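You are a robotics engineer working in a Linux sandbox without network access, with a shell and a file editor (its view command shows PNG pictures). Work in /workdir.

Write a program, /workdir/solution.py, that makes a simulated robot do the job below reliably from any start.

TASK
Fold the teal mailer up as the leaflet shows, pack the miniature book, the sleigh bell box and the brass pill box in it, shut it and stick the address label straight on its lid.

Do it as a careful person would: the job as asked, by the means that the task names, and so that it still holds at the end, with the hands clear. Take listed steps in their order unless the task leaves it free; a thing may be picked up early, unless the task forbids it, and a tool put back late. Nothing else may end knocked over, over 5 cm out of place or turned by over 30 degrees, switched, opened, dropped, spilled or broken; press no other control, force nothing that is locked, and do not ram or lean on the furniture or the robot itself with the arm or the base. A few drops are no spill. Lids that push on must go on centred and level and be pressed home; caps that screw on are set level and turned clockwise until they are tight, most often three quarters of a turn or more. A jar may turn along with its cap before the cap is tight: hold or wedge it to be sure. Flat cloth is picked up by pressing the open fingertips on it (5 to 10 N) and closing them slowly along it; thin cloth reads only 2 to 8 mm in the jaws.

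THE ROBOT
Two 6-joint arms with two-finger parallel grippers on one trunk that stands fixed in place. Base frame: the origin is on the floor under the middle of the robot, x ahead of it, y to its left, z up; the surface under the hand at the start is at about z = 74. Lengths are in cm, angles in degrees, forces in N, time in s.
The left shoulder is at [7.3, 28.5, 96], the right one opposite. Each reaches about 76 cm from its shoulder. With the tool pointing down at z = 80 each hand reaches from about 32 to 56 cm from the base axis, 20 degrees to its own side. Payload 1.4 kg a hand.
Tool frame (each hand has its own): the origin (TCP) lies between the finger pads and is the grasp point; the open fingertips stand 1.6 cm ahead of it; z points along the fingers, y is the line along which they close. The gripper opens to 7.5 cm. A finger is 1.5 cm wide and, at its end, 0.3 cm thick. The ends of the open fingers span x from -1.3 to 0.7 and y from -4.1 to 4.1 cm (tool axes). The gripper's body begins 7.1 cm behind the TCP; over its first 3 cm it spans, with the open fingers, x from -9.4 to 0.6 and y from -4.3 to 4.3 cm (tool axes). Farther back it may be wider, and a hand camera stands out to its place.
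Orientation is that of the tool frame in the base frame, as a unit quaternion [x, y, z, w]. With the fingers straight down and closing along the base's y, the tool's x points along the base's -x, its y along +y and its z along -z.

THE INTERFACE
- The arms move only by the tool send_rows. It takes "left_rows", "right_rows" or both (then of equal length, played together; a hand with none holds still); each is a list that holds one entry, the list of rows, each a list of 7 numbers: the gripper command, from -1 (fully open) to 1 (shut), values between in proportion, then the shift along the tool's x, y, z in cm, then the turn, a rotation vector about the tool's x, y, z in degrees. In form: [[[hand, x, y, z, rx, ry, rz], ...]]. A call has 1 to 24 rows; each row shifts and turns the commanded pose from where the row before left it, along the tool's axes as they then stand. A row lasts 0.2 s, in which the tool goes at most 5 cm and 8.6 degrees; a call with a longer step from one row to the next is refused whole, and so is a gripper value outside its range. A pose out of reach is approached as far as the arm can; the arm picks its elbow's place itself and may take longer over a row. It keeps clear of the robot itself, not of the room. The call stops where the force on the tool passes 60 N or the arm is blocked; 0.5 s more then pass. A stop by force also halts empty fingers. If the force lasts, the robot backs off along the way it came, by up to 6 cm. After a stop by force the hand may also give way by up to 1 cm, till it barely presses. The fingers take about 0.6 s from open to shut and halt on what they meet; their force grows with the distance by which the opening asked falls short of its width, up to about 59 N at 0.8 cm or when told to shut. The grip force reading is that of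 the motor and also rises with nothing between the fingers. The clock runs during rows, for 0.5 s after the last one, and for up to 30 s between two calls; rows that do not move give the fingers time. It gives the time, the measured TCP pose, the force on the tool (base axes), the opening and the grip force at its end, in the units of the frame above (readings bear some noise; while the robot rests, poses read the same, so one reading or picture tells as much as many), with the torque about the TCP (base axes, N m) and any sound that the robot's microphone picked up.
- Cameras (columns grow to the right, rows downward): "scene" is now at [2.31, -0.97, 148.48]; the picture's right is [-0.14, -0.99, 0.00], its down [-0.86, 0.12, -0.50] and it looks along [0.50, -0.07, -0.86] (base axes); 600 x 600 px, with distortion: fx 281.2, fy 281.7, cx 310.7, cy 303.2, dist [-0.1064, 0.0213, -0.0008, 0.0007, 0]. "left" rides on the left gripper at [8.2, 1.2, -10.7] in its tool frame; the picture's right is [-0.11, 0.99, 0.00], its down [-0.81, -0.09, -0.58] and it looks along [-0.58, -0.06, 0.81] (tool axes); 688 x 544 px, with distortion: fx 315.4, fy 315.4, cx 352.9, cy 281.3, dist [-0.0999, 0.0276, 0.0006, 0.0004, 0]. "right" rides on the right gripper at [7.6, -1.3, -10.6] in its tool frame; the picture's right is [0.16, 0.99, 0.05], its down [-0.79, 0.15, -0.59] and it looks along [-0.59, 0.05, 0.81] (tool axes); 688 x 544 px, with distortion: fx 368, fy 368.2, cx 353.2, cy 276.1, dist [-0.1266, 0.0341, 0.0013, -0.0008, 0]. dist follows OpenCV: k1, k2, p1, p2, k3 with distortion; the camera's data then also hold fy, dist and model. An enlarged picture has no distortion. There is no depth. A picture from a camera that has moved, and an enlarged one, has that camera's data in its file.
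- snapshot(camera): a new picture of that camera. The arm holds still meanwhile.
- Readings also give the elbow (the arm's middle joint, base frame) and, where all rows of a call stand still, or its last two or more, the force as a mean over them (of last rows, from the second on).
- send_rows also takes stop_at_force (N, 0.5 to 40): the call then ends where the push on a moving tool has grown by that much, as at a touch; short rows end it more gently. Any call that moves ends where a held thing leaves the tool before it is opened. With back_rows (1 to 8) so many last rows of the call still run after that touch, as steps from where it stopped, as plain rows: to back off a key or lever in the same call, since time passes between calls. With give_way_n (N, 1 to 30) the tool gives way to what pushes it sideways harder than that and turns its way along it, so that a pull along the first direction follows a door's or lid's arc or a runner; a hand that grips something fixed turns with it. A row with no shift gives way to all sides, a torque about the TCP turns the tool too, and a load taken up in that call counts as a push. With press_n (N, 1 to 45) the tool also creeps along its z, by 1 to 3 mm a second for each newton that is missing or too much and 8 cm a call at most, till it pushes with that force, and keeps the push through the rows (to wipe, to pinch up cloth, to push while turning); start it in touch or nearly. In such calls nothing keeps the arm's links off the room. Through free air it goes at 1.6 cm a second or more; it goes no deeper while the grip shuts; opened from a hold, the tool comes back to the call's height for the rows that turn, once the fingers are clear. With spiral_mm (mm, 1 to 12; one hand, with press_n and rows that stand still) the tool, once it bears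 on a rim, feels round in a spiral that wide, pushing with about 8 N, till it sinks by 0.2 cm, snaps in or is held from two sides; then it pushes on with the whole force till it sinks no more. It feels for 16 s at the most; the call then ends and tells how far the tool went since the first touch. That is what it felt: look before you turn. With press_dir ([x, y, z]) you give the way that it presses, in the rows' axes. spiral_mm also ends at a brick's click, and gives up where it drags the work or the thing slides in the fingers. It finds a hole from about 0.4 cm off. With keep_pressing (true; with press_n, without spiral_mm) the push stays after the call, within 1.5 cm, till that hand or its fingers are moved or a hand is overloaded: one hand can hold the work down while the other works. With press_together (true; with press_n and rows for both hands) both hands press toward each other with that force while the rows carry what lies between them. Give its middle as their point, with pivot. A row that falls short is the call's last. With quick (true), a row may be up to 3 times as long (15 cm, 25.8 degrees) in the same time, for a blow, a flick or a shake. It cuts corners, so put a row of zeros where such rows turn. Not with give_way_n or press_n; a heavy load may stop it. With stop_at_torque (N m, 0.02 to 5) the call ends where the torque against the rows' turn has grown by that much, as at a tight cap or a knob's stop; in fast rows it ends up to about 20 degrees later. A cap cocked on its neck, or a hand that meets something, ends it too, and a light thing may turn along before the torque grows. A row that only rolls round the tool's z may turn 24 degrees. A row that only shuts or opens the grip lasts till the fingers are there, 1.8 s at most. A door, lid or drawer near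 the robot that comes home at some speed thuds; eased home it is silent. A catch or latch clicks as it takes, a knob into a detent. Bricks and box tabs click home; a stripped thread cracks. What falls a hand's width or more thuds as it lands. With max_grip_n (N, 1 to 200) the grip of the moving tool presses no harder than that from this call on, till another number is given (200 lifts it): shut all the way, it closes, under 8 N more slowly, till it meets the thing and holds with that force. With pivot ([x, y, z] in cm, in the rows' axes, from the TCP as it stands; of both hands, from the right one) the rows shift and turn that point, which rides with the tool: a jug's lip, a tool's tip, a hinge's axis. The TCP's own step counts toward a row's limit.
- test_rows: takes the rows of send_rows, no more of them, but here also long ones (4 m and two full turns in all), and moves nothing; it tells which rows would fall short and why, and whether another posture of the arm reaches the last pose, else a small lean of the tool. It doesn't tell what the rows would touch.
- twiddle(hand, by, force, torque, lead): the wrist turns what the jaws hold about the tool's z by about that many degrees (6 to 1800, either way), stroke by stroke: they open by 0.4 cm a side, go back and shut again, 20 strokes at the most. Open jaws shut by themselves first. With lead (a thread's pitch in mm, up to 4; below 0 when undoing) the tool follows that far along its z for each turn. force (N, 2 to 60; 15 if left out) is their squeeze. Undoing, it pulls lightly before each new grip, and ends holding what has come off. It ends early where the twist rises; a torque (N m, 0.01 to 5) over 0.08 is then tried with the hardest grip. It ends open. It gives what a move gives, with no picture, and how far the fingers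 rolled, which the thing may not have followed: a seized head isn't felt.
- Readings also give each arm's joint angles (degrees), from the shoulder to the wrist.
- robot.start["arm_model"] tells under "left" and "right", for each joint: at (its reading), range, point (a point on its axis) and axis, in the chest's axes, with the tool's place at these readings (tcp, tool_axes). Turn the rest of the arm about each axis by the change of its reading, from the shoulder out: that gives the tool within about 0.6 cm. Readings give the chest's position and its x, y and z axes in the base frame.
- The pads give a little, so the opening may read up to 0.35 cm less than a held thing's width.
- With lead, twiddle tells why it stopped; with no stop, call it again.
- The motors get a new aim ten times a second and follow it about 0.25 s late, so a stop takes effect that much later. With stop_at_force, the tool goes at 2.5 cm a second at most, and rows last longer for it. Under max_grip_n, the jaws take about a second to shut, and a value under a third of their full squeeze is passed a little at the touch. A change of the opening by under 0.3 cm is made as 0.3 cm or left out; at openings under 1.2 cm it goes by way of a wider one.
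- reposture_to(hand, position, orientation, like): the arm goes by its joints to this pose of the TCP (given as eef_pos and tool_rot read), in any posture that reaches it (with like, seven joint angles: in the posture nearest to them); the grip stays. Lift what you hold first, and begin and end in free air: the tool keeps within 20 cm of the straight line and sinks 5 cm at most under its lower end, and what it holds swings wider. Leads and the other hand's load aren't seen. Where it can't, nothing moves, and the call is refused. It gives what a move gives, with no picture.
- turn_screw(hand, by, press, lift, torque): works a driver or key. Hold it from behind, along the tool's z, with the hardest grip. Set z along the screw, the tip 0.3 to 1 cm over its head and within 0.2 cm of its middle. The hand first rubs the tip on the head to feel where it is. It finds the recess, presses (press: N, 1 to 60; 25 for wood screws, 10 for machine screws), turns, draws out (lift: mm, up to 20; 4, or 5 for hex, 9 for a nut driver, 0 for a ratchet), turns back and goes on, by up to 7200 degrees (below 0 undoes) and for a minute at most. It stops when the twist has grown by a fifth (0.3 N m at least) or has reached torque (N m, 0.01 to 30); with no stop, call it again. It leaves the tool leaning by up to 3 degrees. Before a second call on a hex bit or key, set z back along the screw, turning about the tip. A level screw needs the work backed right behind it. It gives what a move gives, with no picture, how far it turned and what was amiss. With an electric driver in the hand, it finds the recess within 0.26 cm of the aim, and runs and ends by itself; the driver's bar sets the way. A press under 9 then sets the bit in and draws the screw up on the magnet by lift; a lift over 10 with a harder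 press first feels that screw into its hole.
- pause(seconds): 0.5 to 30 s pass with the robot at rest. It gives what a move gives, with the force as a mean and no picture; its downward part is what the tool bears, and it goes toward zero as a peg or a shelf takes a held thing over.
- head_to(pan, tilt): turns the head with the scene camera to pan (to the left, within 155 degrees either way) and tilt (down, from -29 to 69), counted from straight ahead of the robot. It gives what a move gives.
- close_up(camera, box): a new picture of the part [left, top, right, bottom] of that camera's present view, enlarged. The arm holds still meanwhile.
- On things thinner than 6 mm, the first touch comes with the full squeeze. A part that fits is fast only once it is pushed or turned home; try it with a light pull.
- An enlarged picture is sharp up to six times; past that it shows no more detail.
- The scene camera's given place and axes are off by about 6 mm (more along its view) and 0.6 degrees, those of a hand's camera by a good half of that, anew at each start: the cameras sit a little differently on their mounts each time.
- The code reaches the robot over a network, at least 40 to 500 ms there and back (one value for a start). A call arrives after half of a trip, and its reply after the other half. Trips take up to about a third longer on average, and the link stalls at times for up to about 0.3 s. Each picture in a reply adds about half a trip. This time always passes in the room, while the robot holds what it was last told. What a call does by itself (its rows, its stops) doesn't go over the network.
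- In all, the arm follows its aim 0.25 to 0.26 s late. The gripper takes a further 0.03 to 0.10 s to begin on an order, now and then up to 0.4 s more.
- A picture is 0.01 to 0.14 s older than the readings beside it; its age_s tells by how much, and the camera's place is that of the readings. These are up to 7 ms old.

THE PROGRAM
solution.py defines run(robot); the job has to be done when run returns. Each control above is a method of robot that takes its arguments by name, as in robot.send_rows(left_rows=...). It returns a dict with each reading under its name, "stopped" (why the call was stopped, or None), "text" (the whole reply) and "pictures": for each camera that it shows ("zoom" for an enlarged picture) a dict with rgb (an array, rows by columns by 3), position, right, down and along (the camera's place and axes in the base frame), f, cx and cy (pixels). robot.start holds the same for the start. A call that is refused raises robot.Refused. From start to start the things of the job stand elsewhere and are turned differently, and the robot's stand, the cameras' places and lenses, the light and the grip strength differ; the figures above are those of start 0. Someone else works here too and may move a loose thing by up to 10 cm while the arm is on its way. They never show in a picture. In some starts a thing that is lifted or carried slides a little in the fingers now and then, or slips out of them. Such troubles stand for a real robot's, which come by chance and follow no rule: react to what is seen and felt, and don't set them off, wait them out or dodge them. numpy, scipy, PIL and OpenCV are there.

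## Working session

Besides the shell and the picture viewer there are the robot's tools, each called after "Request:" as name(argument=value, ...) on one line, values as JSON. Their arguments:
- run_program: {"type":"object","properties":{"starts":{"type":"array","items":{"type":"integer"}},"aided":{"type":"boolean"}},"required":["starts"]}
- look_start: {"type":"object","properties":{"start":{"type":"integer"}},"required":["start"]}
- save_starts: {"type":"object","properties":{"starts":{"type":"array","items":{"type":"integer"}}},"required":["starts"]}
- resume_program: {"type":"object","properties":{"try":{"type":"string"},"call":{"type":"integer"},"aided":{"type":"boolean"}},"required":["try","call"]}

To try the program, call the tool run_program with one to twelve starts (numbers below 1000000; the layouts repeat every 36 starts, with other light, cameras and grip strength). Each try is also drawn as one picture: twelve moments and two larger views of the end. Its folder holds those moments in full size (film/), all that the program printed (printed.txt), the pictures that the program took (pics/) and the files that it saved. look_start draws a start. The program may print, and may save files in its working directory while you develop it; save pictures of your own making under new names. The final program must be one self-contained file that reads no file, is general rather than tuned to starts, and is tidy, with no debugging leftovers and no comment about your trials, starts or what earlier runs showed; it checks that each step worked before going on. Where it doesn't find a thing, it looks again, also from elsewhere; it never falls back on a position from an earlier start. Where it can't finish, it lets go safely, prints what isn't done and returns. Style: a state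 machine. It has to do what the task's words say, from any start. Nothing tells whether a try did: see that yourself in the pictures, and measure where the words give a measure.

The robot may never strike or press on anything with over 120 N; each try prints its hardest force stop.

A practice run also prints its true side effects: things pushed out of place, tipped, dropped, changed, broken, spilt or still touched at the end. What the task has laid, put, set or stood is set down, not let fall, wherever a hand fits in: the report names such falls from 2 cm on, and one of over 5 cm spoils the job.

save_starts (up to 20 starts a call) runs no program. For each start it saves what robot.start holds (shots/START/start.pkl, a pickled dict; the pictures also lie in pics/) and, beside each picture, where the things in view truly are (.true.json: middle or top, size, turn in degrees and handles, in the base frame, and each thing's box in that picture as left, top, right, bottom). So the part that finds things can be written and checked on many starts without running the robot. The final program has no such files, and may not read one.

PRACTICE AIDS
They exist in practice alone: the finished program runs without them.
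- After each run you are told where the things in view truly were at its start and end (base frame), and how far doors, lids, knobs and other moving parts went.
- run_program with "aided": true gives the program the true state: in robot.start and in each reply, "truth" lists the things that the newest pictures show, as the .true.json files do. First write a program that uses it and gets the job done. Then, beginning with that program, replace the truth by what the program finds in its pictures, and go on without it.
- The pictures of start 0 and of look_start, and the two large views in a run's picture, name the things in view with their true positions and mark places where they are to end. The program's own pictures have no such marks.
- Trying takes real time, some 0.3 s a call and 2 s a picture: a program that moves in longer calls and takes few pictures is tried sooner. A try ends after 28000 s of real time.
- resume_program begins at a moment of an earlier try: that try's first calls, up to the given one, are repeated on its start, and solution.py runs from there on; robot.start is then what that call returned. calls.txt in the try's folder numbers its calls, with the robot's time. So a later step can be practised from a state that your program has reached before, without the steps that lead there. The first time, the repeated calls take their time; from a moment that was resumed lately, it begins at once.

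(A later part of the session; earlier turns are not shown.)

Request:
run_program(starts=[224,250,217,286,254,277,283,278,282,264,273,258], aided=true)

```text
start 224: the program ran to its end; ended at 1579 s after 776 calls; force stops 0; side effects: none; picture: runs/134_start224/film.png
truly, at the start (base frame, cm): teal mailer middle [38.1, 2.9, 73.9], turned -105.0 degrees; miniature book middle [42.4, -31.2, 75.2], turned 52.0 degrees; teal mailer inside top [38.5, 2.8, 74.1], turned -105.0 degrees; sleigh bell box middle [53.0, -40.3, 75.3], turned -175.0 degrees; brass pill box middle [48.3, -34.9, 75.2], turned -178.0 degrees; address label middle [34.5, 36.9, 81.3], turned -72.0 degrees; teal mailer front wall middle [29.4, 5.2, 73.9], turned to 0.0 degrees (shut 90.0, open 0.0); teal mailer right front ear middle [26.3, -6.5, 73.9], turned to -0.0 degrees (shut 90.0, open 0.0); teal mailer left front ear middle [32.7, 16.9, 73.9], turned to -0.0 degrees (shut 90.0, open 0.0); teal mailer right outer wall middle [34.7, -9.7, 73.9], turned to -0.0 degrees (shut 90.0, open 0.0); teal mailer left outer wall middle [41.5, 15.4, 73.9], turned to -0.0 degrees (shut 90.0, open 0.0); teal mailer right wall top middle [33.8, -13.0, 73.9], turned to 0.0 degrees (shut 90.0, open 0.0); teal mailer back wall middle [46.9, 0.5, 73.9], turned to -0.0 degrees (shut 90.0, open 0.0); teal mailer left wall top middle [42.5, 18.8, 73.9], turned to 0.0 degrees (shut 90.0, open 0.0); teal mailer right inner wall middle [32.9, -16.3, 73.9], turned to 0.0 degrees (shut 90.0, open 0.0); teal mailer right back ear middle [43.5, -11.2, 73.9], turned to 0.0 degrees (shut 90.0, open 0.0)
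truly, at the end (base frame, cm): teal mailer middle [39.9, 2.9, 73.9], turned -89.0 degrees; address label middle [40.4, 2.7, 80.2], turned -89.0 degrees; label feeder middle [38.0, 38.0, 77.5], turned -72.0 degrees; order tray middle [47.8, -35.5, 74.4], turned -132.0 degrees; mailing carton left flap middle [56.8, 27.5, 83.1], turned to 7.0 degrees (shut -90.0, open 60.0); teal mailer left wall top middle [39.8, 12.4, 80.3], turned to 81.7 degrees (shut 90.0, open 0.0); teal mailer left front ear middle [36.5, 12.3, 77.0], turned to 89.7 degrees (shut 90.0, open 0.0); teal mailer left outer wall middle [39.8, 12.7, 77.1], turned to 89.6 degrees (shut 90.0, open 0.0)
truly, parts that move: teal mailer front wall turns from 90 (shut) to 0 (open) degrees: 0 at the start, 0 to 136.1 on the way, 89.4 at the end; teal mailer right front ear turns from 90 (shut) to 0 (open) degrees: -0 at the start, -3.2 to 162.1 on the way, 89.5 at the end; teal mailer left front ear turns from 90 (shut) to 0 (open) degrees: -0 at the start, -3.2 to 163.3 on the way, 89.7 at the end; teal mailer right outer wall turns from 90 (shut) to 0 (open) degrees: -0 at the start, -0.4 to 90.6 on the way, 89.6 at the end; teal mailer left outer wall turns from 90 (shut) to 0 (open) degrees: -0 at the start, -1.3 to 90.6 on the way, 89.6 at the end; teal mailer right wall top turns from 90 (shut) to 0 (open) degrees: 0 at the start, 0 to 98.5 on the way, 88.8 at the end; teal mailer back wall turns from 90 (shut) to 0 (open) degrees: -0 at the start, -0 to 91.2 on the way, 90.8 at the end; teal mailer left wall top turns from 90 (shut) to 0 (open) degrees: 0 at the start, 0 to 81.7 on the way, 81.7 at the end
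Trouble trying to pack the pill box: the pill box is not in the fingers

start 250: the program ran to its end; ended at 1407 s after 761 calls; force stops 0; side effects: none; picture: runs/134_start250/film.png
truly, at the start (base frame, cm): teal mailer middle [33.9, -9.7, 74.3], turned -120.0 degrees; miniature book middle [25.3, -53.0, 75.5], turned -149.0 degrees; teal mailer inside top [34.2, -9.9, 74.5], turned -120.0 degrees; sleigh bell box middle [36.9, -45.5, 75.8], turned 108.0 degrees; brass pill box middle [30.9, -48.1, 75.6], turned -131.0 degrees; address label middle [35.8, 23.8, 81.7], turned -127.0 degrees; teal mailer front wall middle [26.0, -5.2, 74.3], turned to 0.0 degrees (shut 90.0, open 0.0); teal mailer left front ear middle [32.1, 5.3, 74.3], turned to -0.0 degrees (shut 90.0, open 0.0); teal mailer left outer wall middle [40.3, 1.6, 74.3], turned to -0.0 degrees (shut 90.0, open 0.0); teal mailer left wall top middle [42.0, 4.7, 74.3], turned to 0.0 degrees (shut 90.0, open 0.0); teal mailer right front ear middle [20.2, -15.8, 74.3], turned to -0.0 degrees (shut 90.0, open 0.0); teal mailer right inner wall middle [24.1, -27.0, 74.3], turned to 0.0 degrees (shut 90.0, open 0.0); teal mailer left inner wall middle [43.7, 7.6, 74.3], turned to 0.0 degrees (shut 90.0, open 0.0); teal mailer back wall middle [41.8, -14.1, 74.3], turned to -0.0 degrees (shut 90.0, open 0.0); teal mailer right outer wall middle [27.5, -21.0, 74.3], turned to -0.0 degrees (shut 90.0, open 0.0); order tray middle [30.6, -50.2, 74.8], turned -51.0 degrees
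truly, at the end (base frame, cm): teal mailer middle [42.9, 0.5, 74.3], turned -102.0 degrees; address label middle [43.2, 0.9, 80.6], turned -101.0 degrees; order tray middle [30.7, -50.2, 74.8], turned -51.0 degrees; label feeder middle [38.8, 21.6, 77.9], turned -127.0 degrees; yellow t-shirt middle [58.1, -66.3, 77.7], its own corners (two of the hem, then the upper outer ends) [[59.2, -58.5, 74.7], [58.5, -65.7, 74.7], [47.4, -69.2, 74.7], [66.7, -62.5, 74.7]], the middle of its top edge [54.2, -74.1, 75.1], 20% lying open; clothes basket middle [57.2, -65.9, 77.9], turned 169.0 degrees; mailing carton back flap middle [57.2, 20.1, 83.9], turned to 4.0 degrees (shut -90.0, open 60.0); teal mailer right wall top middle [40.9, -8.8, 80.6], turned to 86.2 degrees (shut 90.0, open 0.0); teal mailer left front ear middle [41.6, 10.5, 77.4], turned to 89.6 degrees (shut 90.0, open 0.0)
truly, parts that move: teal mailer front wall turns from 90 (shut) to 0 (open) degrees: 0 at the start, 0 to 135.9 on the way, 89.4 at the end; teal mailer left front ear turns from 90 (shut) to 0 (open) degrees: -0 at the start, -2.8 to 159.6 on the way, 89.6 at the end; teal mailer left outer wall turns from 90 (shut) to 0 (open) degrees: -0 at the start, -9 to 90.4 on the way, 89.6 at the end; teal mailer left wall top turns from 90 (shut) to 0 (open) degrees: 0 at the start, 0 to 88.7 on the way, 88.3 at the end; teal mailer right front ear turns from 90 (shut) to 0 (open) degrees: -0 at the start, -2.8 to 167 on the way, 90 at the end; teal mailer right inner wall turns from 90 (shut) to 0 (open) degrees: 0 at the start, 0 to 118.6 on the way, 93.2 at the end; teal mailer left inner wall turns from 90 (shut) to 0 (open) degrees: 0 at the start, 0 to 119.2 on the way, 91 at the end;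 teal mailer back wall turns from 90 (shut) to 0 (open) degrees: -0 at the start, -0 to 91.2 on the way, 90.8 at the end

start 217: the program ran to its end; ended at 1670 s after 920 calls; force stops 0; side effects: none; picture: runs/134_start217/film.png
truly, at the start (base frame, cm): teal mailer middle [34.4, -1.8, 73.3], turned -120.0 degrees; miniature book middle [23.1, -35.8, 74.7], turned 149.0 degrees; teal mailer inside top [34.7, -2.0, 73.5], turned -120.0 degrees; sleigh bell box middle [33.0, -47.7, 74.8], turned 46.0 degrees; brass pill box middle [25.4, -43.9, 74.6], turned 100.0 degrees; address label middle [47.0, 32.3, 80.7], turned -102.0 degrees; teal mailer front wall middle [26.6, 2.8, 73.3], turned to 0.0 degrees (shut 90.0, open 0.0); teal mailer right front ear middle [20.6, -7.7, 73.3], turned to -0.0 degrees (shut 90.0, open 0.0); teal mailer left front ear middle [32.9, 13.2, 73.3], turned to -0.0 degrees (shut 90.0, open 0.0); teal mailer right outer wall middle [27.8, -13.0, 73.3], turned to -0.0 degrees (shut 90.0, open 0.0); teal mailer left outer wall middle [41.0, 9.4, 73.3], turned to -0.0 degrees (shut 90.0, open 0.0); teal mailer back wall middle [42.2, -6.4, 73.3], turned to -0.0 degrees (shut 90.0, open 0.0); teal mailer right wall top middle [26.1, -16.0, 73.3], turned to 0.0 degrees (shut 90.0, open 0.0); teal mailer left wall top middle [42.8, 12.4, 73.3], turned to 0.0 degrees (shut 90.0, open 0.0); teal mailer right back ear middle [36.0, -16.8, 73.3], turned to 0.0 degrees (shut 90.0, open 0.0); teal mailer right inner wall middle [24.3, -19.0, 73.3], turned to 0.0 degrees (shut 90.0, open 0.0)
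truly, at the end (base frame, cm): teal mailer middle [35.1, 4.2, 73.3], turned -42.0 degrees; sleigh bell box middle [31.2, 9.3, 74.5], turned 48.0 degrees; address label middle [47.0, 32.3, 80.7], turned -102.0 degrees; order tray middle [27.1, -41.9, 73.8], turned 51.0 degrees; label feeder middle [50.6, 31.5, 76.9], turned -102.0 degrees; teal mailer left wall top middle [28.1, 10.6, 79.6], turned to 87.8 degrees (shut 90.0, open 0.0)
truly, parts that move: teal mailer front wall turns from 90 (shut) to 0 (open) degrees: 0 at the start, 0 to 135.9 on the way, 89.4 at the end; teal mailer right front ear turns from 90 (shut) to 0 (open) degrees: -0 at the start, -2.9 to 164.5 on the way, 89.5 at the end; teal mailer left front ear turns from 90 (shut) to 0 (open) degrees: -0 at the start, -2.9 to 161.5 on the way, 89.8 at the end; teal mailer right outer wall turns from 90 (shut) to 0 (open) degrees: -0 at the start, -0.9 to 90.8 on the way, 89.6 at the end; teal mailer left outer wall turns from 90 (shut) to 0 (open) degrees: -0 at the start, -8.8 to 90.6 on the way, 89.6 at the end; teal mailer back wall turns from 90 (shut) to 0 (open) degrees: -0 at the start, -0.1 to 91.2 on the way, 89.8 at the end; teal mailer right wall top turns from 90 (shut) to 0 (open) degrees: 0 at the start, 0 to 91.3 on the way, 89.8 at the end; teal mailer left wall top turns from 90 (shut) to 0 (open) degrees: 0 at the start, 0 to 91.4 on the way, 87.8 at the end
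The check failed after trying to clear the way for the wings
The check failed after trying to shut the lid
The check failed after trying to shut the lid
The check failed after trying to shut the lid
Trouble trying to shut the lid: a move was cut short (out of reach)
Trouble trying to shut the lid: a move was cut short (out of reach)
Trouble trying to shut the lid: a move was cut short (out of reach)
Trouble trying to shut the lid: a move was cut short (out of reach)
Trouble trying to shut the lid: a move was cut short (out of reach)
Not done: shut the lid, turn the box to the label, peel the label, lay the label on the lid, press the label down straight

start 286: the program ran to its end; ended at 2022 s after 1108 calls; force stops 0; side effects: mailer left was changed; picture: runs/134_start286/film.png
truly, at the start (base frame, cm): teal mailer middle [33.9, -9.7, 74.3], turned -120.0 degrees; miniature book middle [25.3, -53.0, 75.5], turned -149.0 degrees; teal mailer inside top [34.2, -9.9, 74.5], turned -120.0 degrees; sleigh bell box middle [36.9, -45.5, 75.8], turned 108.0 degrees; brass pill box middle [30.9, -48.1, 75.6], turned -131.0 degrees; address label middle [35.8, 23.8, 81.7], turned -127.0 degrees; teal mailer front wall middle [26.0, -5.2, 74.3], turned to 0.0 degrees (shut 90.0, open 0.0); order tray middle [30.6, -50.2, 74.8], turned -51.0 degrees; teal mailer left front ear middle [32.1, 5.3, 74.3], turned to -0.0 degrees (shut 90.0, open 0.0); teal mailer left outer wall middle [40.3, 1.6, 74.3], turned to -0.0 degrees (shut 90.0, open 0.0); teal mailer right front ear middle [20.2, -15.8, 74.3], turned to -0.0 degrees (shut 90.0, open 0.0); teal mailer left wall top middle [42.0, 4.7, 74.3], turned to 0.0 degrees (shut 90.0, open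 0.0); teal mailer right inner wall middle [24.1, -27.0, 74.3], turned to 0.0 degrees (shut 90.0, open 0.0); teal mailer back wall middle [41.8, -14.1, 74.3], turned to -0.0 degrees (shut 90.0, open 0.0); teal mailer right outer wall middle [27.5, -21.0, 74.3], turned to -0.0 degrees (shut 90.0, open 0.0); teal mailer left inner wall middle [43.7, 7.6, 74.3], turned to 0.0 degrees (shut 90.0, open 0.0)
truly, at the end (base frame, cm): teal mailer middle [42.5, -11.9, 74.3], turned -91.0 degrees; miniature book middle [25.3, -53.0, 75.5], turned -149.0 degrees; teal mailer inside top [42.9, -11.9, 74.5], turned -91.0 degrees; sleigh bell box middle [36.9, -45.5, 75.8], turned 108.0 degrees; brass pill box middle [30.9, -48.1, 75.6], turned -131.0 degrees; address label middle [35.8, 23.8, 81.7], turned -127.0 degrees; order tray middle [30.6, -50.2, 74.8], turned -51.0 degrees; teal mailer right wall top middle [42.2, -25.6, 79.6], turned to 31.7 degrees (shut 90.0, open 0.0); teal mailer right inner wall middle [42.2, -22.8, 81.1], turned to 75.5 degrees (shut 90.0, open 0.0); teal mailer right lid wing middle [50.1, -22.8, 86.4], turned to 30.4 degrees (shut 90.0, open 0.0); teal mailer right front ear middle [38.5, -21.3, 77.7], turned to 89.5 degrees (shut 90.0, open 0.0); teal mailer right outer wall middle [42.2, -23.7, 76.8], turned to 51.9 degrees (shut 90.0, open 0.0); label feeder middle [38.8, 21.6, 77.9], turned -127.0 degrees; teal mailer right back ear middle [46.2, -21.6, 77.8], turned to 87.3 degrees (shut 90.0, open 0.0); teal mailer front wall middle [36.1, -11.7, 77.4], turned to 80.7 degrees (shut 90.0, open 0.0); yellow t-shirt middle [58.1, -66.3, 77.7], its own corners (two of the hem, then the upper outer ends) [[59.2, -58.5, 74.7], [58.5, -65.7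, 74.7], [47.4, -69.2, 74.7], [66.7, -62.5, 74.7]], the middle of its top edge [54.2, -74.1, 75.1], 20% lying open
truly, parts that move: teal mailer front wall turns from 90 (shut) to 0 (open) degrees: 0 at the start, 0 to 135 on the way, 80.7 at the end; teal mailer left front ear turns from 90 (shut) to 0 (open) degrees: -0 at the start, -1.5 to 166.4 on the way, 79 at the end; teal mailer left outer wall turns from 90 (shut) to 0 (open) degrees: -0 at the start, -7.3 to 8.5 on the way, 0.7 at the end; teal mailer right front ear turns from 90 (shut) to 0 (open) degrees: -0 at the start, -1.5 to 169.3 on the way, 89.5 at the end; teal mailer left wall top turns from 90 (shut) to 0 (open) degrees: 0 at the start, 0 to 2.3 on the way, 0.5 at the end; teal mailer right inner wall turns from 90 (shut) to 0 (open) degrees: 0 at the start, 0 to 132.9 on the way, 75.5 at the end; teal mailer back wall turns from 90 (shut) to 0 (open) degrees: -0 at the start, -0 to 89.3 on the way, 78.2 at the end; teal mailer right outer wall turns from 90 (shut) to 0 (open) degrees: -0 at the start, -0.8 to 90.6 on the way, 51.9 at the end
The check failed after trying to roll the right side over
Trouble trying to roll the right side over: a side wall does not roll over
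Trouble trying to roll the right side over: a side wall does not roll over
Trouble trying to roll the right side over: a side wall does not roll over
Trouble trying to roll the right side over: a side wall does not roll over
Trouble trying to roll the right side over: a side wall does not roll over
Trouble trying to roll the right side over: a side wall does not roll over
The check failed after trying to roll the right side over
Not done: roll the right side over, set the left ears again, make room for the left side, bend the left side up, check the right side, roll the left side over, make room for packing, pack the pill box, pack the sleigh bell box, pack the book, clear the way for the wings, make room for the lid, fold the right wing, fold the left wing, fold the tuck flap, lower the lid, shut the lid, turn the box to the label, peel the label, lay the label on the lid, press the label down straight

start 254: the program ran to its end; ended at 1480 s after 721 calls; force stops 0; side effects: none; picture: runs/134_start254/film.png
truly, at the start (base frame, cm): teal mailer middle [29.7, -0.2, 73.2], turned -109.0 degrees; miniature book middle [26.6, -33.2, 74.5], turned 117.0 degrees; teal mailer inside top [30.1, -0.3, 73.4], turned -109.0 degrees; sleigh bell box middle [34.2, -44.3, 74.7], turned 20.0 degrees; brass pill box middle [31.0, -38.3, 74.5], turned 173.0 degrees; address label middle [25.1, 30.8, 80.6], turned -85.0 degrees; mailing carton left flap middle [45.9, 33.9, 82.4], turned to 7.0 degrees (shut -90.0, open 60.0); mailing carton back flap middle [52.7, 42.2, 82.9], turned to 4.0 degrees (shut -90.0, open 60.0); label feeder middle [28.8, 31.1, 76.8], turned -85.0 degrees; mailing carton front flap middle [55.7, 29.6, 82.9], turned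 to 6.0 degrees (shut -90.0, open 60.0); mailing carton middle [54.2, 35.9, 76.2], turned 13.0 degrees; mailing carton right flap middle [62.5, 37.9, 82.4], turned to 5.0 degrees (shut -90.0, open 60.0); order tray middle [30.2, -38.5, 73.7], turned -162.0 degrees; teal mailer right inner wall middle [23.3, -19.0, 73.2], turned to 0.0 degrees (shut 90.0, open 0.0); teal mailer right back ear middle [34.3, -14.5, 73.2], turned to 0.0 degrees (shut 90.0, open 0.0); teal mailer right wall top middle [24.4, -15.8, 73.2], turned to 0.0 degrees (shut 90.0, open 0.0)
truly, at the end (base frame, cm): teal mailer middle [41.2, 5.2, 73.2], turned -89.0 degrees; address label middle [41.7, 5.2, 79.5], turned -90.0 degrees; mailing carton left flap middle [45.9, 33.9, 82.4], turned to 7.0 degrees (shut -90.0, open 60.0); label feeder middle [28.8, 31.1, 76.8], turned -85.0 degrees; order tray middle [30.3, -38.6, 73.7], turned -162.0 degrees; mailing carton back flap middle [52.7, 42.2, 82.9], turned to 4.0 degrees (shut -90.0, open 60.0); mailing carton front flap middle [55.7, 29.6, 82.9], turned to 6.0 degrees (shut -90.0, open 60.0); mailing carton middle [54.2, 35.9, 76.2], turned 13.0 degrees; mailing carton right flap middle [62.5, 37.9, 82.4], turned to 5.0 degrees (shut -90.0, open 60.0); teal mailer left wall top middle [41.1, 14.8, 79.6], turned to 89.9 degrees (shut 90.0, open 0.0); teal mailer left front ear middle [37.8, 14.7, 76.3], turned to 89.8 degrees (shut 90.0, open 0.0); teal mailer left outer wall middle [41.1, 15.1, 76.4], turned to 89.6 degrees (shut 90.0, open 0.0); teal mailer left inner wall middle [41.1, 14.4, 76.5], turned to 89.4 degrees (shut 90.0, open 0.0); teal mailer left lid wing middle [41.2, 13.8, 77.0], turned to 92.6 degrees (shut 90.0, open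 0.0)
truly, parts that move: mailing carton left flap turns from -90 (shut) to 60 (open) degrees: 7 at the start, 7 to 7 on the way, 7 at the end; mailing carton back flap turns from -90 (shut) to 60 (open) degrees: 4 at the start, 4 to 4 on the way, 4 at the end; mailing carton front flap turns from -90 (shut) to 60 (open) degrees: 6 at the start, 6 to 6 on the way, 6 at the end; mailing carton right flap turns from -90 (shut) to 60 (open) degrees: 5 at the start, 5 to 5 on the way, 5 at the end; teal mailer right inner wall turns from 90 (shut) to 0 (open) degrees: 0 at the start, 0 to 109.7 on the way, 86.4 at the end; teal mailer right back ear turns from 90 (shut) to 0 (open) degrees: 0 at the start, -2.5 to 158.9 on the way, 89.5 at the end; teal mailer right wall top turns from 90 (shut) to 0 (open) degrees: 0 at the start, 0 to 98 on the way, 93 at the end; teal mailer left inner wall turns from 90 (shut) to 0 (open) degrees: 0 at the start, 0 to 104.6 on the way, 89.4 at the end

start 277: the program ran to its end; ended at 1570 s after 840 calls; force stops 0; side effects: mailer back was changed; picture: runs/134_start277/film.png
truly, at the start (base frame, cm): teal mailer middle [30.0, 2.3, 73.3], turned -87.0 degrees; miniature book middle [40.6, -25.5, 74.6], turned 84.0 degrees; teal mailer inside top [30.4, 2.3, 73.5], turned -87.0 degrees; sleigh bell box middle [42.9, -41.4, 74.7], turned -164.0 degrees; brass pill box middle [39.9, -33.8, 74.6], turned 57.0 degrees; address label middle [25.4, 41.8, 80.7], turned -66.0 degrees; order tray middle [41.4, -33.1, 73.8], turned -166.0 degrees; teal mailer left outer wall middle [29.3, 15.3, 73.3], turned to -0.0 degrees (shut 90.0, open 0.0); teal mailer back wall middle [39.1, 2.8, 73.3], turned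 to -0.0 degrees (shut 90.0, open 0.0); teal mailer left back ear middle [38.3, 14.9, 73.3], turned to 0.0 degrees (shut 90.0, open 0.0); teal mailer left wall top middle [29.2, 18.8, 73.3], turned to 0.0 degrees (shut 90.0, open 0.0); teal mailer right inner wall middle [31.0, -17.6, 73.3], turned to 0.0 degrees (shut 90.0, open 0.0); teal mailer front wall middle [21.0, 1.9, 73.3], turned to 0.0 degrees (shut 90.0, open 0.0); teal mailer left front ear middle [20.5, 14.0, 73.3], turned to -0.0 degrees (shut 90.0, open 0.0); teal mailer left inner wall middle [29.0, 22.2, 73.3], turned to 0.0 degrees (shut 90.0, open 0.0); teal mailer right wall top middle [30.9, -14.1, 73.3], turned to 0.0 degrees (shut 90.0, open 0.0)
truly, at the end (base frame, cm): teal mailer middle [43.2, 6.4, 73.3], turned -87.0 degrees; address label middle [43.8, 6.5, 79.6], turned -87.0 degrees; label feeder middle [28.8, 43.3, 76.9], turned -66.0 degrees; mailing carton right flap middle [46.6, 35.0, 82.5], turned to -0.3 degrees (shut -90.0, open 60.0); mailing carton front flap middle [53.3, 43.1, 82.9], turned to 6.0 degrees (shut -90.0, open 60.0); order tray middle [41.9, -32.9, 73.8], turned -166.0 degrees; mailing carton back flap middle [56.1, 29.6, 82.7], turned to 21.5 degrees (shut -90.0, open 60.0); mailing carton middle [54.6, 36.7, 76.3], turned -168.0 degrees; mailing carton left flap middle [63.0, 38.5, 82.5], turned to 7.0 degrees (shut -90.0, open 60.0); teal mailer left wall top middle [42.7, 15.9, 79.6], turned to 89.5 degrees (shut 90.0, open 0.0); teal mailer left front ear middle [39.4, 15.7, 76.4], turned to 90.0 degrees (shut 90.0, open 0.0); teal mailer left outer wall middle [42.7, 16.2, 76.5], turned to 89.6 degrees (shut 90.0, open 0.0); teal mailer left inner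 wall middle [42.7, 15.5, 76.5], turned to 89.9 degrees (shut 90.0, open 0.0); teal mailer left lid wing middle [42.8, 14.9, 77.1], turned to 93.9 degrees (shut 90.0, open 0.0)
truly, parts that move: teal mailer left outer wall turns from 90 (shut) to 0 (open) degrees: -0 at the start, -5.5 to 90.6 on the way, 89.6 at the end; teal mailer back wall turns from 90 (shut) to 0 (open) degrees: -0 at the start, -0 to 91.2 on the way, 90.8 at the end; teal mailer left back ear turns from 90 (shut) to 0 (open) degrees: 0 at the start, -4.7 to 167.7 on the way, 89.5 at the end; teal mailer left wall top turns from 90 (shut) to 0 (open) degrees: 0 at the start, -0.1 to 90.7 on the way, 89.5 at the end; teal mailer right inner wall turns from 90 (shut) to 0 (open) degrees: 0 at the start, 0 to 111.7 on the way, 87.8 at the end; teal mailer front wall turns from 90 (shut) to 0 (open) degrees: 0 at the start, 0 to 135.7 on the way, 89.4 at the end; teal mailer left front ear turns from 90 (shut) to 0 (open) degrees: -0 at the start, -2.5 to 164.7 on the way, 90 at the end; teal mailer left inner wall turns from 90 (shut) to 0 (open) degrees: 0 at the start, 0 to 116.9 on the way, 89.9 at the end
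The check failed after trying to set the left ears again
The check failed after trying to shut the lid

start 283: the program ran to its end; ended at 1436 s after 724 calls; force stops 0; side effects: none; picture: runs/134_start283/film.png
truly, at the start (base frame, cm): teal mailer middle [34.9, 12.3, 73.4], turned -100.0 degrees; miniature book middle [36.8, -17.8, 74.8], turned -158.0 degrees; teal mailer inside top [35.3, 12.3, 73.6], turned -100.0 degrees; sleigh bell box middle [49.8, -16.3, 74.9], turned 90.0 degrees; brass pill box middle [42.7, -14.5, 74.7], turned 91.0 degrees; address label middle [22.6, 49.5, 80.8], turned -87.0 degrees; teal mailer left outer wall middle [37.0, 25.2, 73.4], turned to -0.0 degrees (shut 90.0, open 0.0); teal mailer left front ear middle [28.1, 25.8, 73.4], turned to -0.0 degrees (shut 90.0, open 0.0); teal mailer left wall top middle [37.6, 28.6, 73.4], turned to 0.0 degrees (shut 90.0, open 0.0); teal mailer front wall middle [26.0, 13.8, 73.4], turned to 0.0 degrees (shut 90.0, open 0.0); teal mailer left inner wall middle [38.2, 32.0, 73.4], turned to 0.0 degrees (shut 90.0, open 0.0); teal mailer left back ear middle [45.7, 22.8, 73.4], turned to 0.0 degrees (shut 90.0, open 0.0); teal mailer back wall middle [43.8, 10.8, 73.4], turned to -0.0 degrees (shut 90.0, open 0.0); teal mailer right front ear middle [24.0, 1.9, 73.4], turned to -0.0 degrees (shut 90.0, open 0.0); teal mailer left lid wing middle [54.5, 20.2, 73.4], turned to 0.0 degrees (shut 90.0, open 0.0); teal mailer right outer wall middle [32.7, -0.5, 73.4], turned to -0.0 degrees (shut 90.0, open 0.0)
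truly, at the end (base frame, cm): teal mailer middle [41.9, 5.6, 73.4], turned -85.0 degrees; address label middle [42.2, 6.1, 79.7], turned -84.0 degrees; label feeder middle [26.3, 49.7, 77.0], turned -87.0 degrees; mailing carton left flap middle [46.7, 48.8, 82.6], turned to 7.0 degrees (shut -90.0, open 60.0); mailing carton back flap middle [52.7, 57.6, 83.1], turned to 4.0 degrees (shut -90.0, open 60.0); mailing carton front flap middle [56.9, 45.4, 83.1], turned to 6.0 degrees (shut -90.0, open 60.0); mailing carton middle [54.8, 51.6, 76.4], turned 19.0 degrees; mailing carton right flap middle [62.8, 54.3, 82.6], turned to 5.0 degrees (shut -90.0, open 60.0); teal mailer left wall top middle [41.1, 15.1, 79.8], turned to 89.8 degrees (shut 90.0, open 0.0); teal mailer left front ear middle [37.8, 14.8, 76.5], turned to 89.7 degrees (shut 90.0, open 0.0); teal mailer left outer wall middle [41.1, 15.4, 76.6], turned to 89.6 degrees (shut 90.0, open 0.0); teal mailer left inner wall middle [41.2, 14.7, 76.7], turned to 89.5 degrees (shut 90.0, open 0.0); teal mailer left lid wing middle [41.3, 14.1, 77.2], turned to 92.8 degrees (shut 90.0, open 0.0); order tray middle [44.0, -17.5, 73.9], turned -73.0 degrees
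truly, parts that move: teal mailer left outer wall turns from 90 (shut) to 0 (open) degrees: -0 at the start, -2.7 to 90.4 on the way, 89.6 at the end; teal mailer left front ear turns from 90 (shut) to 0 (open) degrees: -0 at the start, -2.8 to 162.8 on the way, 89.7 at the end; teal mailer left wall top turns from 90 (shut) to 0 (open) degrees: 0 at the start, -0.1 to 98.3 on the way, 89.8 at the end; teal mailer front wall turns from 90 (shut) to 0 (open) degrees: 0 at the start, 0 to 135.8 on the way, 89.4 at the end; teal mailer left inner wall turns from 90 (shut) to 0 (open) degrees: 0 at the start, 0 to 109.5 on the way, 89.5 at the end; teal mailer left back ear turns from 90 (shut) to 0 (open) degrees: 0 at the start, -1.8 to 158.1 on the way, 89.5 at the end; teal mailer back wall turns from 90 (shut) to 0 (open) degrees: -0 at the start, -0 to 91.2 on the way, 90.8 at the end; teal mailer right front ear turns from 90 (shut) to 0 (open) degrees: -0 at the start, -2.8 to 163.2 on the way, 89.8 at the end

start 278: the program ran to its end; ended at 1317 s after 704 calls; force stops 0; side effects: none; picture: runs/134_start278/film.png
truly, at the start (base frame, cm): teal mailer middle [35.4, -6.1, 75.0], turned -82.0 degrees; miniature book middle [40.5, -35.1, 76.2], turned -83.0 degrees; teal mailer inside top [35.8, -6.0, 75.2], turned -82.0 degrees; sleigh bell box middle [39.8, -51.0, 76.5], turned 13.0 degrees; brass pill box middle [40.9, -43.8, 76.3], turned -91.0 degrees; address label middle [31.8, 37.3, 82.4], turned -88.0 degrees; teal mailer front wall middle [26.5, -7.4, 75.0], turned to 0.0 degrees (shut 90.0, open 0.0); teal mailer left front ear middle [24.8, 4.6, 75.0], turned to -0.0 degrees (shut 90.0, open 0.0); teal mailer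 left outer wall middle [33.5, 6.8, 75.0], turned to -0.0 degrees (shut 90.0, open 0.0); teal mailer left wall top middle [33.0, 10.2, 75.0], turned to 0.0 degrees (shut 90.0, open 0.0); teal mailer right inner wall middle [38.3, -25.8, 75.0], turned to 0.0 degrees (shut 90.0, open 0.0); teal mailer right front ear middle [28.3, -19.4, 75.0], turned to -0.0 degrees (shut 90.0, open 0.0); order tray middle [40.1, -42.6, 75.5], turned -171.0 degrees; teal mailer left inner wall middle [32.5, 13.6, 75.0], turned to 0.0 degrees (shut 90.0, open 0.0); teal mailer back wall middle [44.4, -4.8, 75.0], turned to -0.0 degrees (shut 90.0, open 0.0); teal mailer right wall top middle [37.8, -22.4, 75.0], turned to 0.0 degrees (shut 90.0, open 0.0)
truly, at the end (base frame, cm): teal mailer middle [40.3, 6.5, 75.0], turned -89.0 degrees; address label middle [40.7, 6.6, 81.3], turned -90.0 degrees; label feeder middle [35.4, 37.4, 78.6], turned -88.0 degrees; order tray middle [39.5, -42.6, 75.5], turned -167.0 degrees; mailing carton back flap middle [56.5, 30.7, 84.7], turned to 4.0 degrees (shut -90.0, open 60.0); mailing carton left flap middle [51.4, 21.3, 84.2], turned to 7.0 degrees (shut -90.0, open 60.0); teal mailer left wall top middle [40.2, 16.0, 81.4], turned to 88.9 degrees (shut 90.0, open 0.0); teal mailer left front ear middle [36.9, 16.0, 78.1], turned to 89.5 degrees (shut 90.0, open 0.0); teal mailer left outer wall middle [40.2, 16.4, 78.2], turned to 89.6 degrees (shut 90.0, open 0.0); teal mailer left inner wall middle [40.2, 15.6, 78.3], turned to 90.5 degrees (shut 90.0, open 0.0); teal mailer left lid wing middle [40.3, 15.1, 78.8], turned to 93.3 degrees (shut 90.0, open 0.0)
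truly, parts that move: teal mailer front wall turns from 90 (shut) to 0 (open) degrees: 0 at the start, 0 to 135.8 on the way, 89.4 at the end; teal mailer left front ear turns from 90 (shut) to 0 (open) degrees: -0 at the start, -2.7 to 158.1 on the way, 89.5 at the end; teal mailer left outer wall turns from 90 (shut) to 0 (open) degrees: -0 at the start, -3.5 to 90.5 on the way, 89.6 at the end; teal mailer left wall top turns from 90 (shut) to 0 (open) degrees: 0 at the start, 0 to 88.9 on the way, 88.9 at the end; teal mailer right inner wall turns from 90 (shut) to 0 (open) degrees: 0 at the start, 0 to 110.3 on the way, 89.4 at the end; teal mailer right front ear turns from 90 (shut) to 0 (open) degrees: -0 at the start, -2.7 to 166 on the way, 89.5 at the end; teal mailer left inner wall turns from 90 (shut) to 0 (open) degrees: 0 at the start, 0 to 110.3 on the way, 90.5 at the end; teal mailer back wall turns from 90 (shut) to 0 (open) degrees: -0 at the start, -0 to 91.2 on the way, 90.8 at the end
The check failed after trying to clear the way for the wings

start 282: the program ran to its end; ended at 1700 s after 781 calls; force stops 0; side effects: none; picture: runs/134_start282/film.png
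truly, at the start (base frame, cm): teal mailer middle [46.1, 16.1, 74.9], turned -76.0 degrees; miniature book middle [51.2, -30.5, 76.2], turned -57.0 degrees; teal mailer inside top [46.4, 16.2, 75.1], turned -76.0 degrees; sleigh bell box middle [42.7, -18.8, 76.4], turned -75.0 degrees; brass pill box middle [46.9, -25.6, 76.2], turned 125.0 degrees; address label middle [32.1, 45.2, 82.3], turned -84.0 degrees; teal mailer right front ear middle [40.4, 2.1, 74.9], turned to -0.0 degrees (shut 90.0, open 0.0); order tray middle [46.4, -25.3, 75.4], turned 30.0 degrees; teal mailer front wall middle [37.3, 13.9, 74.9], turned to 0.0 degrees (shut 90.0, open 0.0); teal mailer left front ear middle [34.4, 25.7, 74.9], turned to -0.0 degrees (shut 90.0, open 0.0); teal mailer right inner wall middle [50.9, -3.2, 74.9], turned to 0.0 degrees (shut 90.0, open 0.0); teal mailer right wall top middle [50.1, 0.1, 74.9], turned to 0.0 degrees (shut 90.0, open 0.0); teal mailer right outer wall middle [49.2, 3.5, 74.9], turned to -0.0 degrees (shut 90.0, open 0.0); teal mailer left outer wall middle [42.9, 28.7, 74.9], turned to -0.0 degrees (shut 90.0, open 0.0); teal mailer left wall top middle [42.0, 32.1, 74.9], turned to 0.0 degrees (shut 90.0, open 0.0); teal mailer left inner wall middle [41.2, 35.4, 74.9], turned to 0.0 degrees (shut 90.0, open 0.0)
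truly, at the end (base frame, cm): teal mailer middle [42.4, 5.3, 74.9], turned -88.0 degrees; address label middle [43.0, 5.7, 81.3], turned -88.0 degrees; label feeder middle [35.8, 45.6, 78.5], turned -84.0 degrees; mailing carton front flap middle [59.1, 50.0, 84.5], turned to 6.0 degrees (shut -90.0, open 60.0); order tray middle [46.4, -25.3, 75.4], turned 30.0 degrees; mailing carton right flap middle [63.6, 40.3, 84.1], turned to 5.0 degrees (shut -90.0, open 60.0); teal mailer left wall top middle [42.1, 14.8, 81.2], turned to 88.9 degrees (shut 90.0, open 0.0); teal mailer left front ear middle [38.8, 14.7, 78.0], turned to 89.9 degrees (shut 90.0, open 0.0); teal mailer left outer wall middle [42.1, 15.2, 78.1], turned to 89.6 degrees (shut 90.0, open 0.0); teal mailer left inner wall middle [42.2, 14.4, 78.2], turned to 90.5 degrees (shut 90.0, open 0.0); teal mailer left lid wing middle [42.3, 13.9, 78.7], turned to 93.4 degrees (shut 90.0, open 0.0)
truly, parts that move: teal mailer right front ear turns from 90 (shut) to 0 (open) degrees: -0 at the start, -5.2 to 144.7 on the way, 89.5 at the end; teal mailer front wall turns from 90 (shut) to 0 (open) degrees: 0 at the start, 0 to 137.3 on the way, 89.4 at the end; teal mailer left front ear turns from 90 (shut) to 0 (open) degrees: -0 at the start, -5.2 to 167.3 on the way, 89.9 at the end; teal mailer right inner wall turns from 90 (shut) to 0 (open) degrees: 0 at the start, 0 to 109.7 on the way, 90 at the end; teal mailer right wall top turns from 90 (shut) to 0 (open) degrees: 0 at the start, 0 to 96.8 on the way, 89.3 at the end; teal mailer right outer wall turns from 90 (shut) to 0 (open) degrees: -0 at the start, -0.2 to 90.4 on the way, 89.6 at the end; teal mailer left outer wall turns from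 90 (shut) to 0 (open) degrees: -0 at the start, -0.5 to 90.6 on the way, 89.6 at the end; teal mailer left wall top turns from 90 (shut) to 0 (open) degrees: 0 at the start, -0.1 to 91.8 on the way, 88.9 at the end

start 264: the program ran to its end; ended at 1346 s after 735 calls; force stops 0; side effects: none; picture: runs/134_start264/film.png
truly, at the start (base frame, cm): teal mailer middle [45.2, -8.8, 73.9], turned -98.0 degrees; miniature book middle [43.6, -44.8, 75.2], turned 108.0 degrees; teal mailer inside top [45.6, -8.9, 74.1], turned -98.0 degrees; sleigh bell box middle [57.1, -44.1, 75.3], turned -65.0 degrees; brass pill box middle [50.8, -44.3, 75.2], turned 73.0 degrees; address label middle [53.9, 27.0, 81.3], turned -119.0 degrees; teal mailer left front ear middle [38.2, 4.5, 73.9], turned to -0.0 degrees (shut 90.0, open 0.0); teal mailer front wall middle [36.3, -7.5, 73.9], turned to 0.0 degrees (shut 90.0, open 0.0); teal mailer left outer wall middle [47.1, 4.0, 73.9], turned to -0.0 degrees (shut 90.0, open 0.0); teal mailer right front ear middle [34.6, -19.5, 73.9], turned to -0.0 degrees (shut 90.0, open 0.0); teal mailer left wall top middle [47.7, 7.5, 73.9], turned to 0.0 degrees (shut 90.0, open 0.0); teal mailer left inner wall middle [48.2, 10.9, 73.9], turned to 0.0 degrees (shut 90.0, open 0.0); teal mailer right outer wall middle [43.3, -21.7, 73.9], turned to -0.0 degrees (shut 90.0, open 0.0); teal mailer left back ear middle [55.8, 1.9, 73.9], turned to 0.0 degrees (shut 90.0, open 0.0); teal mailer back wall middle [54.2, -10.1, 73.9], turned to -0.0 degrees (shut 90.0, open 0.0); teal mailer right wall top middle [42.8, -25.1, 73.9], turned to 0.0 degrees (shut 90.0, open 0.0)
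truly, at the end (base frame, cm): teal mailer middle [42.3, 6.3, 73.9], turned -98.0 degrees; address label middle [43.1, 6.3, 80.2], turned -97.0 degrees; order tray middle [50.8, -45.0, 74.4], turned -88.0 degrees; teal mailer left wall top middle [43.6, 15.7, 80.2], turned to 88.9 degrees (shut 90.0, open 0.0); teal mailer left front ear middle [40.3, 16.1, 77.0], turned to 89.9 degrees (shut 90.0, open 0.0); teal mailer left outer wall middle [43.6, 16.0, 77.1], turned to 89.6 degrees (shut 90.0, open 0.0); teal mailer left inner wall middle [43.5, 15.3, 77.1], turned to 90.4 degrees (shut 90.0, open 0.0); teal mailer left lid wing middle [43.6, 14.8, 77.6], turned to 92.2 degrees (shut 90.0, open 0.0)
truly, parts that move: teal mailer left front ear turns from 90 (shut) to 0 (open) degrees: -0 at the start, -2.8 to 165.8 on the way, 89.9 at the end; teal mailer front wall turns from 90 (shut) to 0 (open) degrees: 0 at the start, 0 to 135.8 on the way, 89.4 at the end; teal mailer left outer wall turns from 90 (shut) to 0 (open) degrees: -0 at the start, -9.4 to 90.5 on the way, 89.6 at the end; teal mailer right front ear turns from 90 (shut) to 0 (open) degrees: -0 at the start, -2.8 to 160.1 on the way, 89.6 at the end; teal mailer left wall top turns from 90 (shut) to 0 (open) degrees: 0 at the start, -4 to 90.3 on the way, 88.9 at the end; teal mailer left inner wall turns from 90 (shut) to 0 (open) degrees: 0 at the start, -3.4 to 110.3 on the way, 90.4 at the end; teal mailer right outer wall turns from 90 (shut) to 0 (open) degrees: -0 at the start, -0 to 90.6 on the way, 89.6 at the end; teal mailer left back ear turns from 90 (shut) to 0 (open) degrees: 0 at the start, -1.4 to 162.5 on the way, 89.5 at the end
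The check failed after trying to clear the way for the wings

start 273: the program ran to its end; ended at 1588 s after 743 calls; force stops 0; side effects: none; picture: runs/134_start273/film.png
truly, at the start (base frame, cm): teal mailer middle [48.6, -0.7, 73.3], turned -158.0 degrees; miniature book middle [34.3, -30.8, 74.6], turned 71.0 degrees; teal mailer inside top [48.8, -1.1, 73.4], turned -158.0 degrees; sleigh bell box middle [32.4, -44.3, 74.7], turned -8.0 degrees; brass pill box middle [33.1, -37.5, 74.6], turned -65.0 degrees; address label middle [45.2, 32.2, 80.6], turned -58.0 degrees; order tray middle [35.2, -37.1, 73.8], turned -12.0 degrees; label feeder middle [48.3, 34.2, 76.9], turned -58.0 degrees; teal mailer right lid wing middle [45.0, -21.5, 73.3], turned to 0.0 degrees (shut 90.0, open 0.0); teal mailer right back ear middle [40.7, -13.5, 73.3], turned to 0.0 degrees (shut 90.0, open 0.0); teal mailer right inner wall middle [30.1, -8.1, 73.3], turned to 0.0 degrees (shut 90.0, open 0.0); teal mailer right wall top middle [33.3, -6.8, 73.3], turned to 0.0 degrees (shut 90.0, open 0.0); teal mailer right outer wall middle [36.6, -5.5, 73.3], turned to -0.0 degrees (shut 90.0, open 0.0); teal mailer lid middle [55.3, -17.4, 73.3], turned to -0.0 degrees (shut 90.0, open 0.0); teal mailer back wall middle [52.0, -9.1, 73.3], turned to -0.0 degrees (shut 90.0, open 0.0); teal mailer tuck flap middle [58.4, -25.3, 73.3], turned to -0.0 degrees (shut 90.0, open 0.0)
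truly, at the end (base frame, cm): teal mailer middle [43.8, 6.9, 73.3], turned -89.0 degrees; address label middle [44.2, 6.8, 79.6], turned -89.0 degrees; order tray middle [35.6, -37.3, 73.8], turned -13.0 degrees; label feeder middle [48.3, 34.2, 76.9], turned -58.0 degrees; teal mailer left wall top middle [43.6, 16.5, 79.6], turned to 88.4 degrees (shut 90.0, open 0.0); teal mailer left front ear middle [40.3, 16.4, 76.3], turned to 89.9 degrees (shut 90.0, open 0.0); teal mailer left outer wall middle [43.6, 16.8, 76.5], turned to 89.6 degrees (shut 90.0, open 0.0); teal mailer left inner wall middle [43.6, 16.1, 76.5], turned to 90.9 degrees (shut 90.0, open 0.0); teal mailer left lid wing middle [43.7, 15.5, 77.0], turned to 94.4 degrees (shut 90.0, open 0.0)
truly, parts that move: teal mailer right lid wing turns from 90 (shut) to 0 (open) degrees: 0 at the start, -22.5 to 163.8 on the way, 95 at the end; teal mailer right back ear turns from 90 (shut) to 0 (open) degrees: 0 at the start, -0.9 to 162.7 on the way, 89.5 at the end; teal mailer right inner wall turns from 90 (shut) to 0 (open) degrees: 0 at the start, 0 to 102.2 on the way, 87.8 at the end; teal mailer right wall top turns from 90 (shut) to 0 (open) degrees: 0 at the start, 0 to 98.3 on the way, 91.6 at the end; teal mailer right outer wall turns from 90 (shut) to 0 (open) degrees: -0 at the start, -0.2 to 91.1 on the way, 89.6 at the end; teal mailer lid turns from 90 (shut) to 0 (open) degrees: -0 at the start, -5.8 to 91.5 on the way, 91.5 at the end; teal mailer back wall turns from 90 (shut) to 0 (open) degrees: -0 at the start, -0 to 91.2 on the way, 90.8 at the end; teal mailer tuck flap turns from 90 (shut) to 0 (open) degrees: -0 at the start, -0 to 118 on the way, 88.1 at the end
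The check failed after trying to fold the right ears in

start 258: the program ran to its end; ended at 1967 s after 901 calls; force stops 0; side effects: none; picture: runs/134_start258/film.png
truly, at the start (base frame, cm): teal mailer middle [43.9, 19.7, 73.3], turned 171.0 degrees; miniature book middle [31.1, -23.9, 74.6], turned 177.0 degrees; teal mailer inside top [43.8, 19.3, 73.4], turned 171.0 degrees; sleigh bell box middle [46.6, -26.5, 74.8], turned 81.0 degrees; brass pill box middle [38.7, -23.4, 74.7], turned -108.0 degrees; address label middle [37.2, 44.4, 80.6], turned -67.0 degrees; teal mailer tuck flap middle [39.6, -6.5, 73.3], turned to -0.0 degrees (shut 90.0, open 0.0); teal mailer right lid wing middle [30.1, 3.7, 73.3], turned to 0.0 degrees (shut 90.0, open 0.0); teal mailer lid middle [41.0, 2.0, 73.3], turned to -0.0 degrees (shut 90.0, open 0.0); order tray middle [38.2, -26.2, 73.8], turned -101.0 degrees; teal mailer right back ear middle [30.5, 12.8, 73.3], turned to 0.0 degrees (shut 90.0, open 0.0); teal mailer right outer wall middle [31.1, 21.8, 73.3], turned to -0.0 degrees (shut 90.0, open 0.0); teal mailer right wall top middle [27.6, 22.4, 73.3], turned to -0.0 degrees (shut 90.0, open 0.0); teal mailer right inner wall middle [24.3, 22.9, 73.3], turned to 0.0 degrees (shut 90.0, open 0.0); teal mailer left lid wing middle [51.8, 0.1, 73.3], turned to 0.0 degrees (shut 90.0, open 0.0); teal mailer back wall middle [42.4, 10.7, 73.3], turned to -0.0 degrees (shut 90.0, open 0.0)
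truly, at the end (base frame, cm): teal mailer middle [40.4, 2.6, 73.3], turned -89.0 degrees; address label middle [41.0, 2.6, 79.6], turned -88.0 degrees; label feeder middle [40.6, 45.9, 76.9], turned -67.0 degrees; order tray middle [38.9, -26.6, 73.8], turned -99.0 degrees; mailing carton right flap middle [61.1, 49.6, 82.5], turned to 5.0 degrees (shut -90.0, open 60.0); mailing carton back flap middle [62.7, 39.1, 82.9], turned to 4.0 degrees (shut -90.0, open 60.0); teal mailer left wall top middle [40.2, 12.1, 79.6], turned to 87.5 degrees (shut 90.0, open 0.0); teal mailer left front ear middle [36.9, 12.0, 76.3], turned to 89.6 degrees (shut 90.0, open 0.0)
truly, parts that move: teal mailer tuck flap turns from 90 (shut) to 0 (open) degrees: -0 at the start, -0 to 117.6 on the way, 88.1 at the end; teal mailer right lid wing turns from 90 (shut) to 0 (open) degrees: 0 at the start, -22.2 to 165.1 on the way, 95.4 at the end; teal mailer lid turns from 90 (shut) to 0 (open) degrees: -0 at the start, -9.1 to 91.5 on the way, 91.5 at the end; teal mailer right back ear turns from 90 (shut) to 0 (open) degrees: 0 at the start, -6.2 to 164.8 on the way, 89.5 at the end; teal mailer right outer wall turns from 90 (shut) to 0 (open) degrees: -0 at the start, -0.3 to 90.6 on the way, 89.6 at the end; teal mailer right wall top turns from 90 (shut) to 0 (open) degrees: -0 at the start, -0 to 89.3 on the way, 88.1 at the end; teal mailer right inner wall turns from 90 (shut) to 0 (open) degrees: 0 at the start, 0 to 111 on the way, 91.2 at the end; teal mailer left lid wing turns from 90 (shut) to 0 (open) degrees: 0 at the start, 0 to 163.5 on the way, 94.6 at the end
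The check failed after trying to roll the right side over
The check failed after trying to clear the way for the wings
```

```bash
cd /workdir && ls src && wc -l src/* && cat lx && wc -l runs/134_start{217,286,277}/log.txt
```

```text
a_base.py
b_arm.py
c_model.py
d_rig.py
e_vision.py
f_job.py
g_0hand.py
g_fold.py
h_pack.py
i_lid.py
j_label.py
k_main.py
y_try.py
z_dev.py
    78 src/a_base.py
    52 src/b_arm.py
   117 src/c_model.py
   300 src/d_rig.py
   386 src/e_vision.py
   194 src/f_job.py
   238 src/g_0hand.py
   455 src/g_fold.py
   146 src/h_pack.py
   168 src/i_lid.py
   168 src/j_label.py
    99 src/k_main.py
    20 src/y_try.py
    73 src/z_dev.py
  2494 total
#!/bin/bash
# lx run_start [from [to [width]]] : compact log by call numbers
cd /workdir; awk -v a=${2:-0} -v b=${3:-9999} '{n=substr($1,2)+0} n>=a && n<=b' runs/$1/log.txt | grep -v ' miss \[' | grep -vE 'LOOK \[[^]]*\] [-0-9.]+  [0-9]|anchor' | sed -E 's/\| true.*@/@/; s/ +/ /g; s/\[ /[/g' | cut -c1-${4:-150}
   503 runs/134_start217/log.txt
   595 runs/134_start286/log.txt
   463 runs/134_start277/log.txt
  1561 total
```

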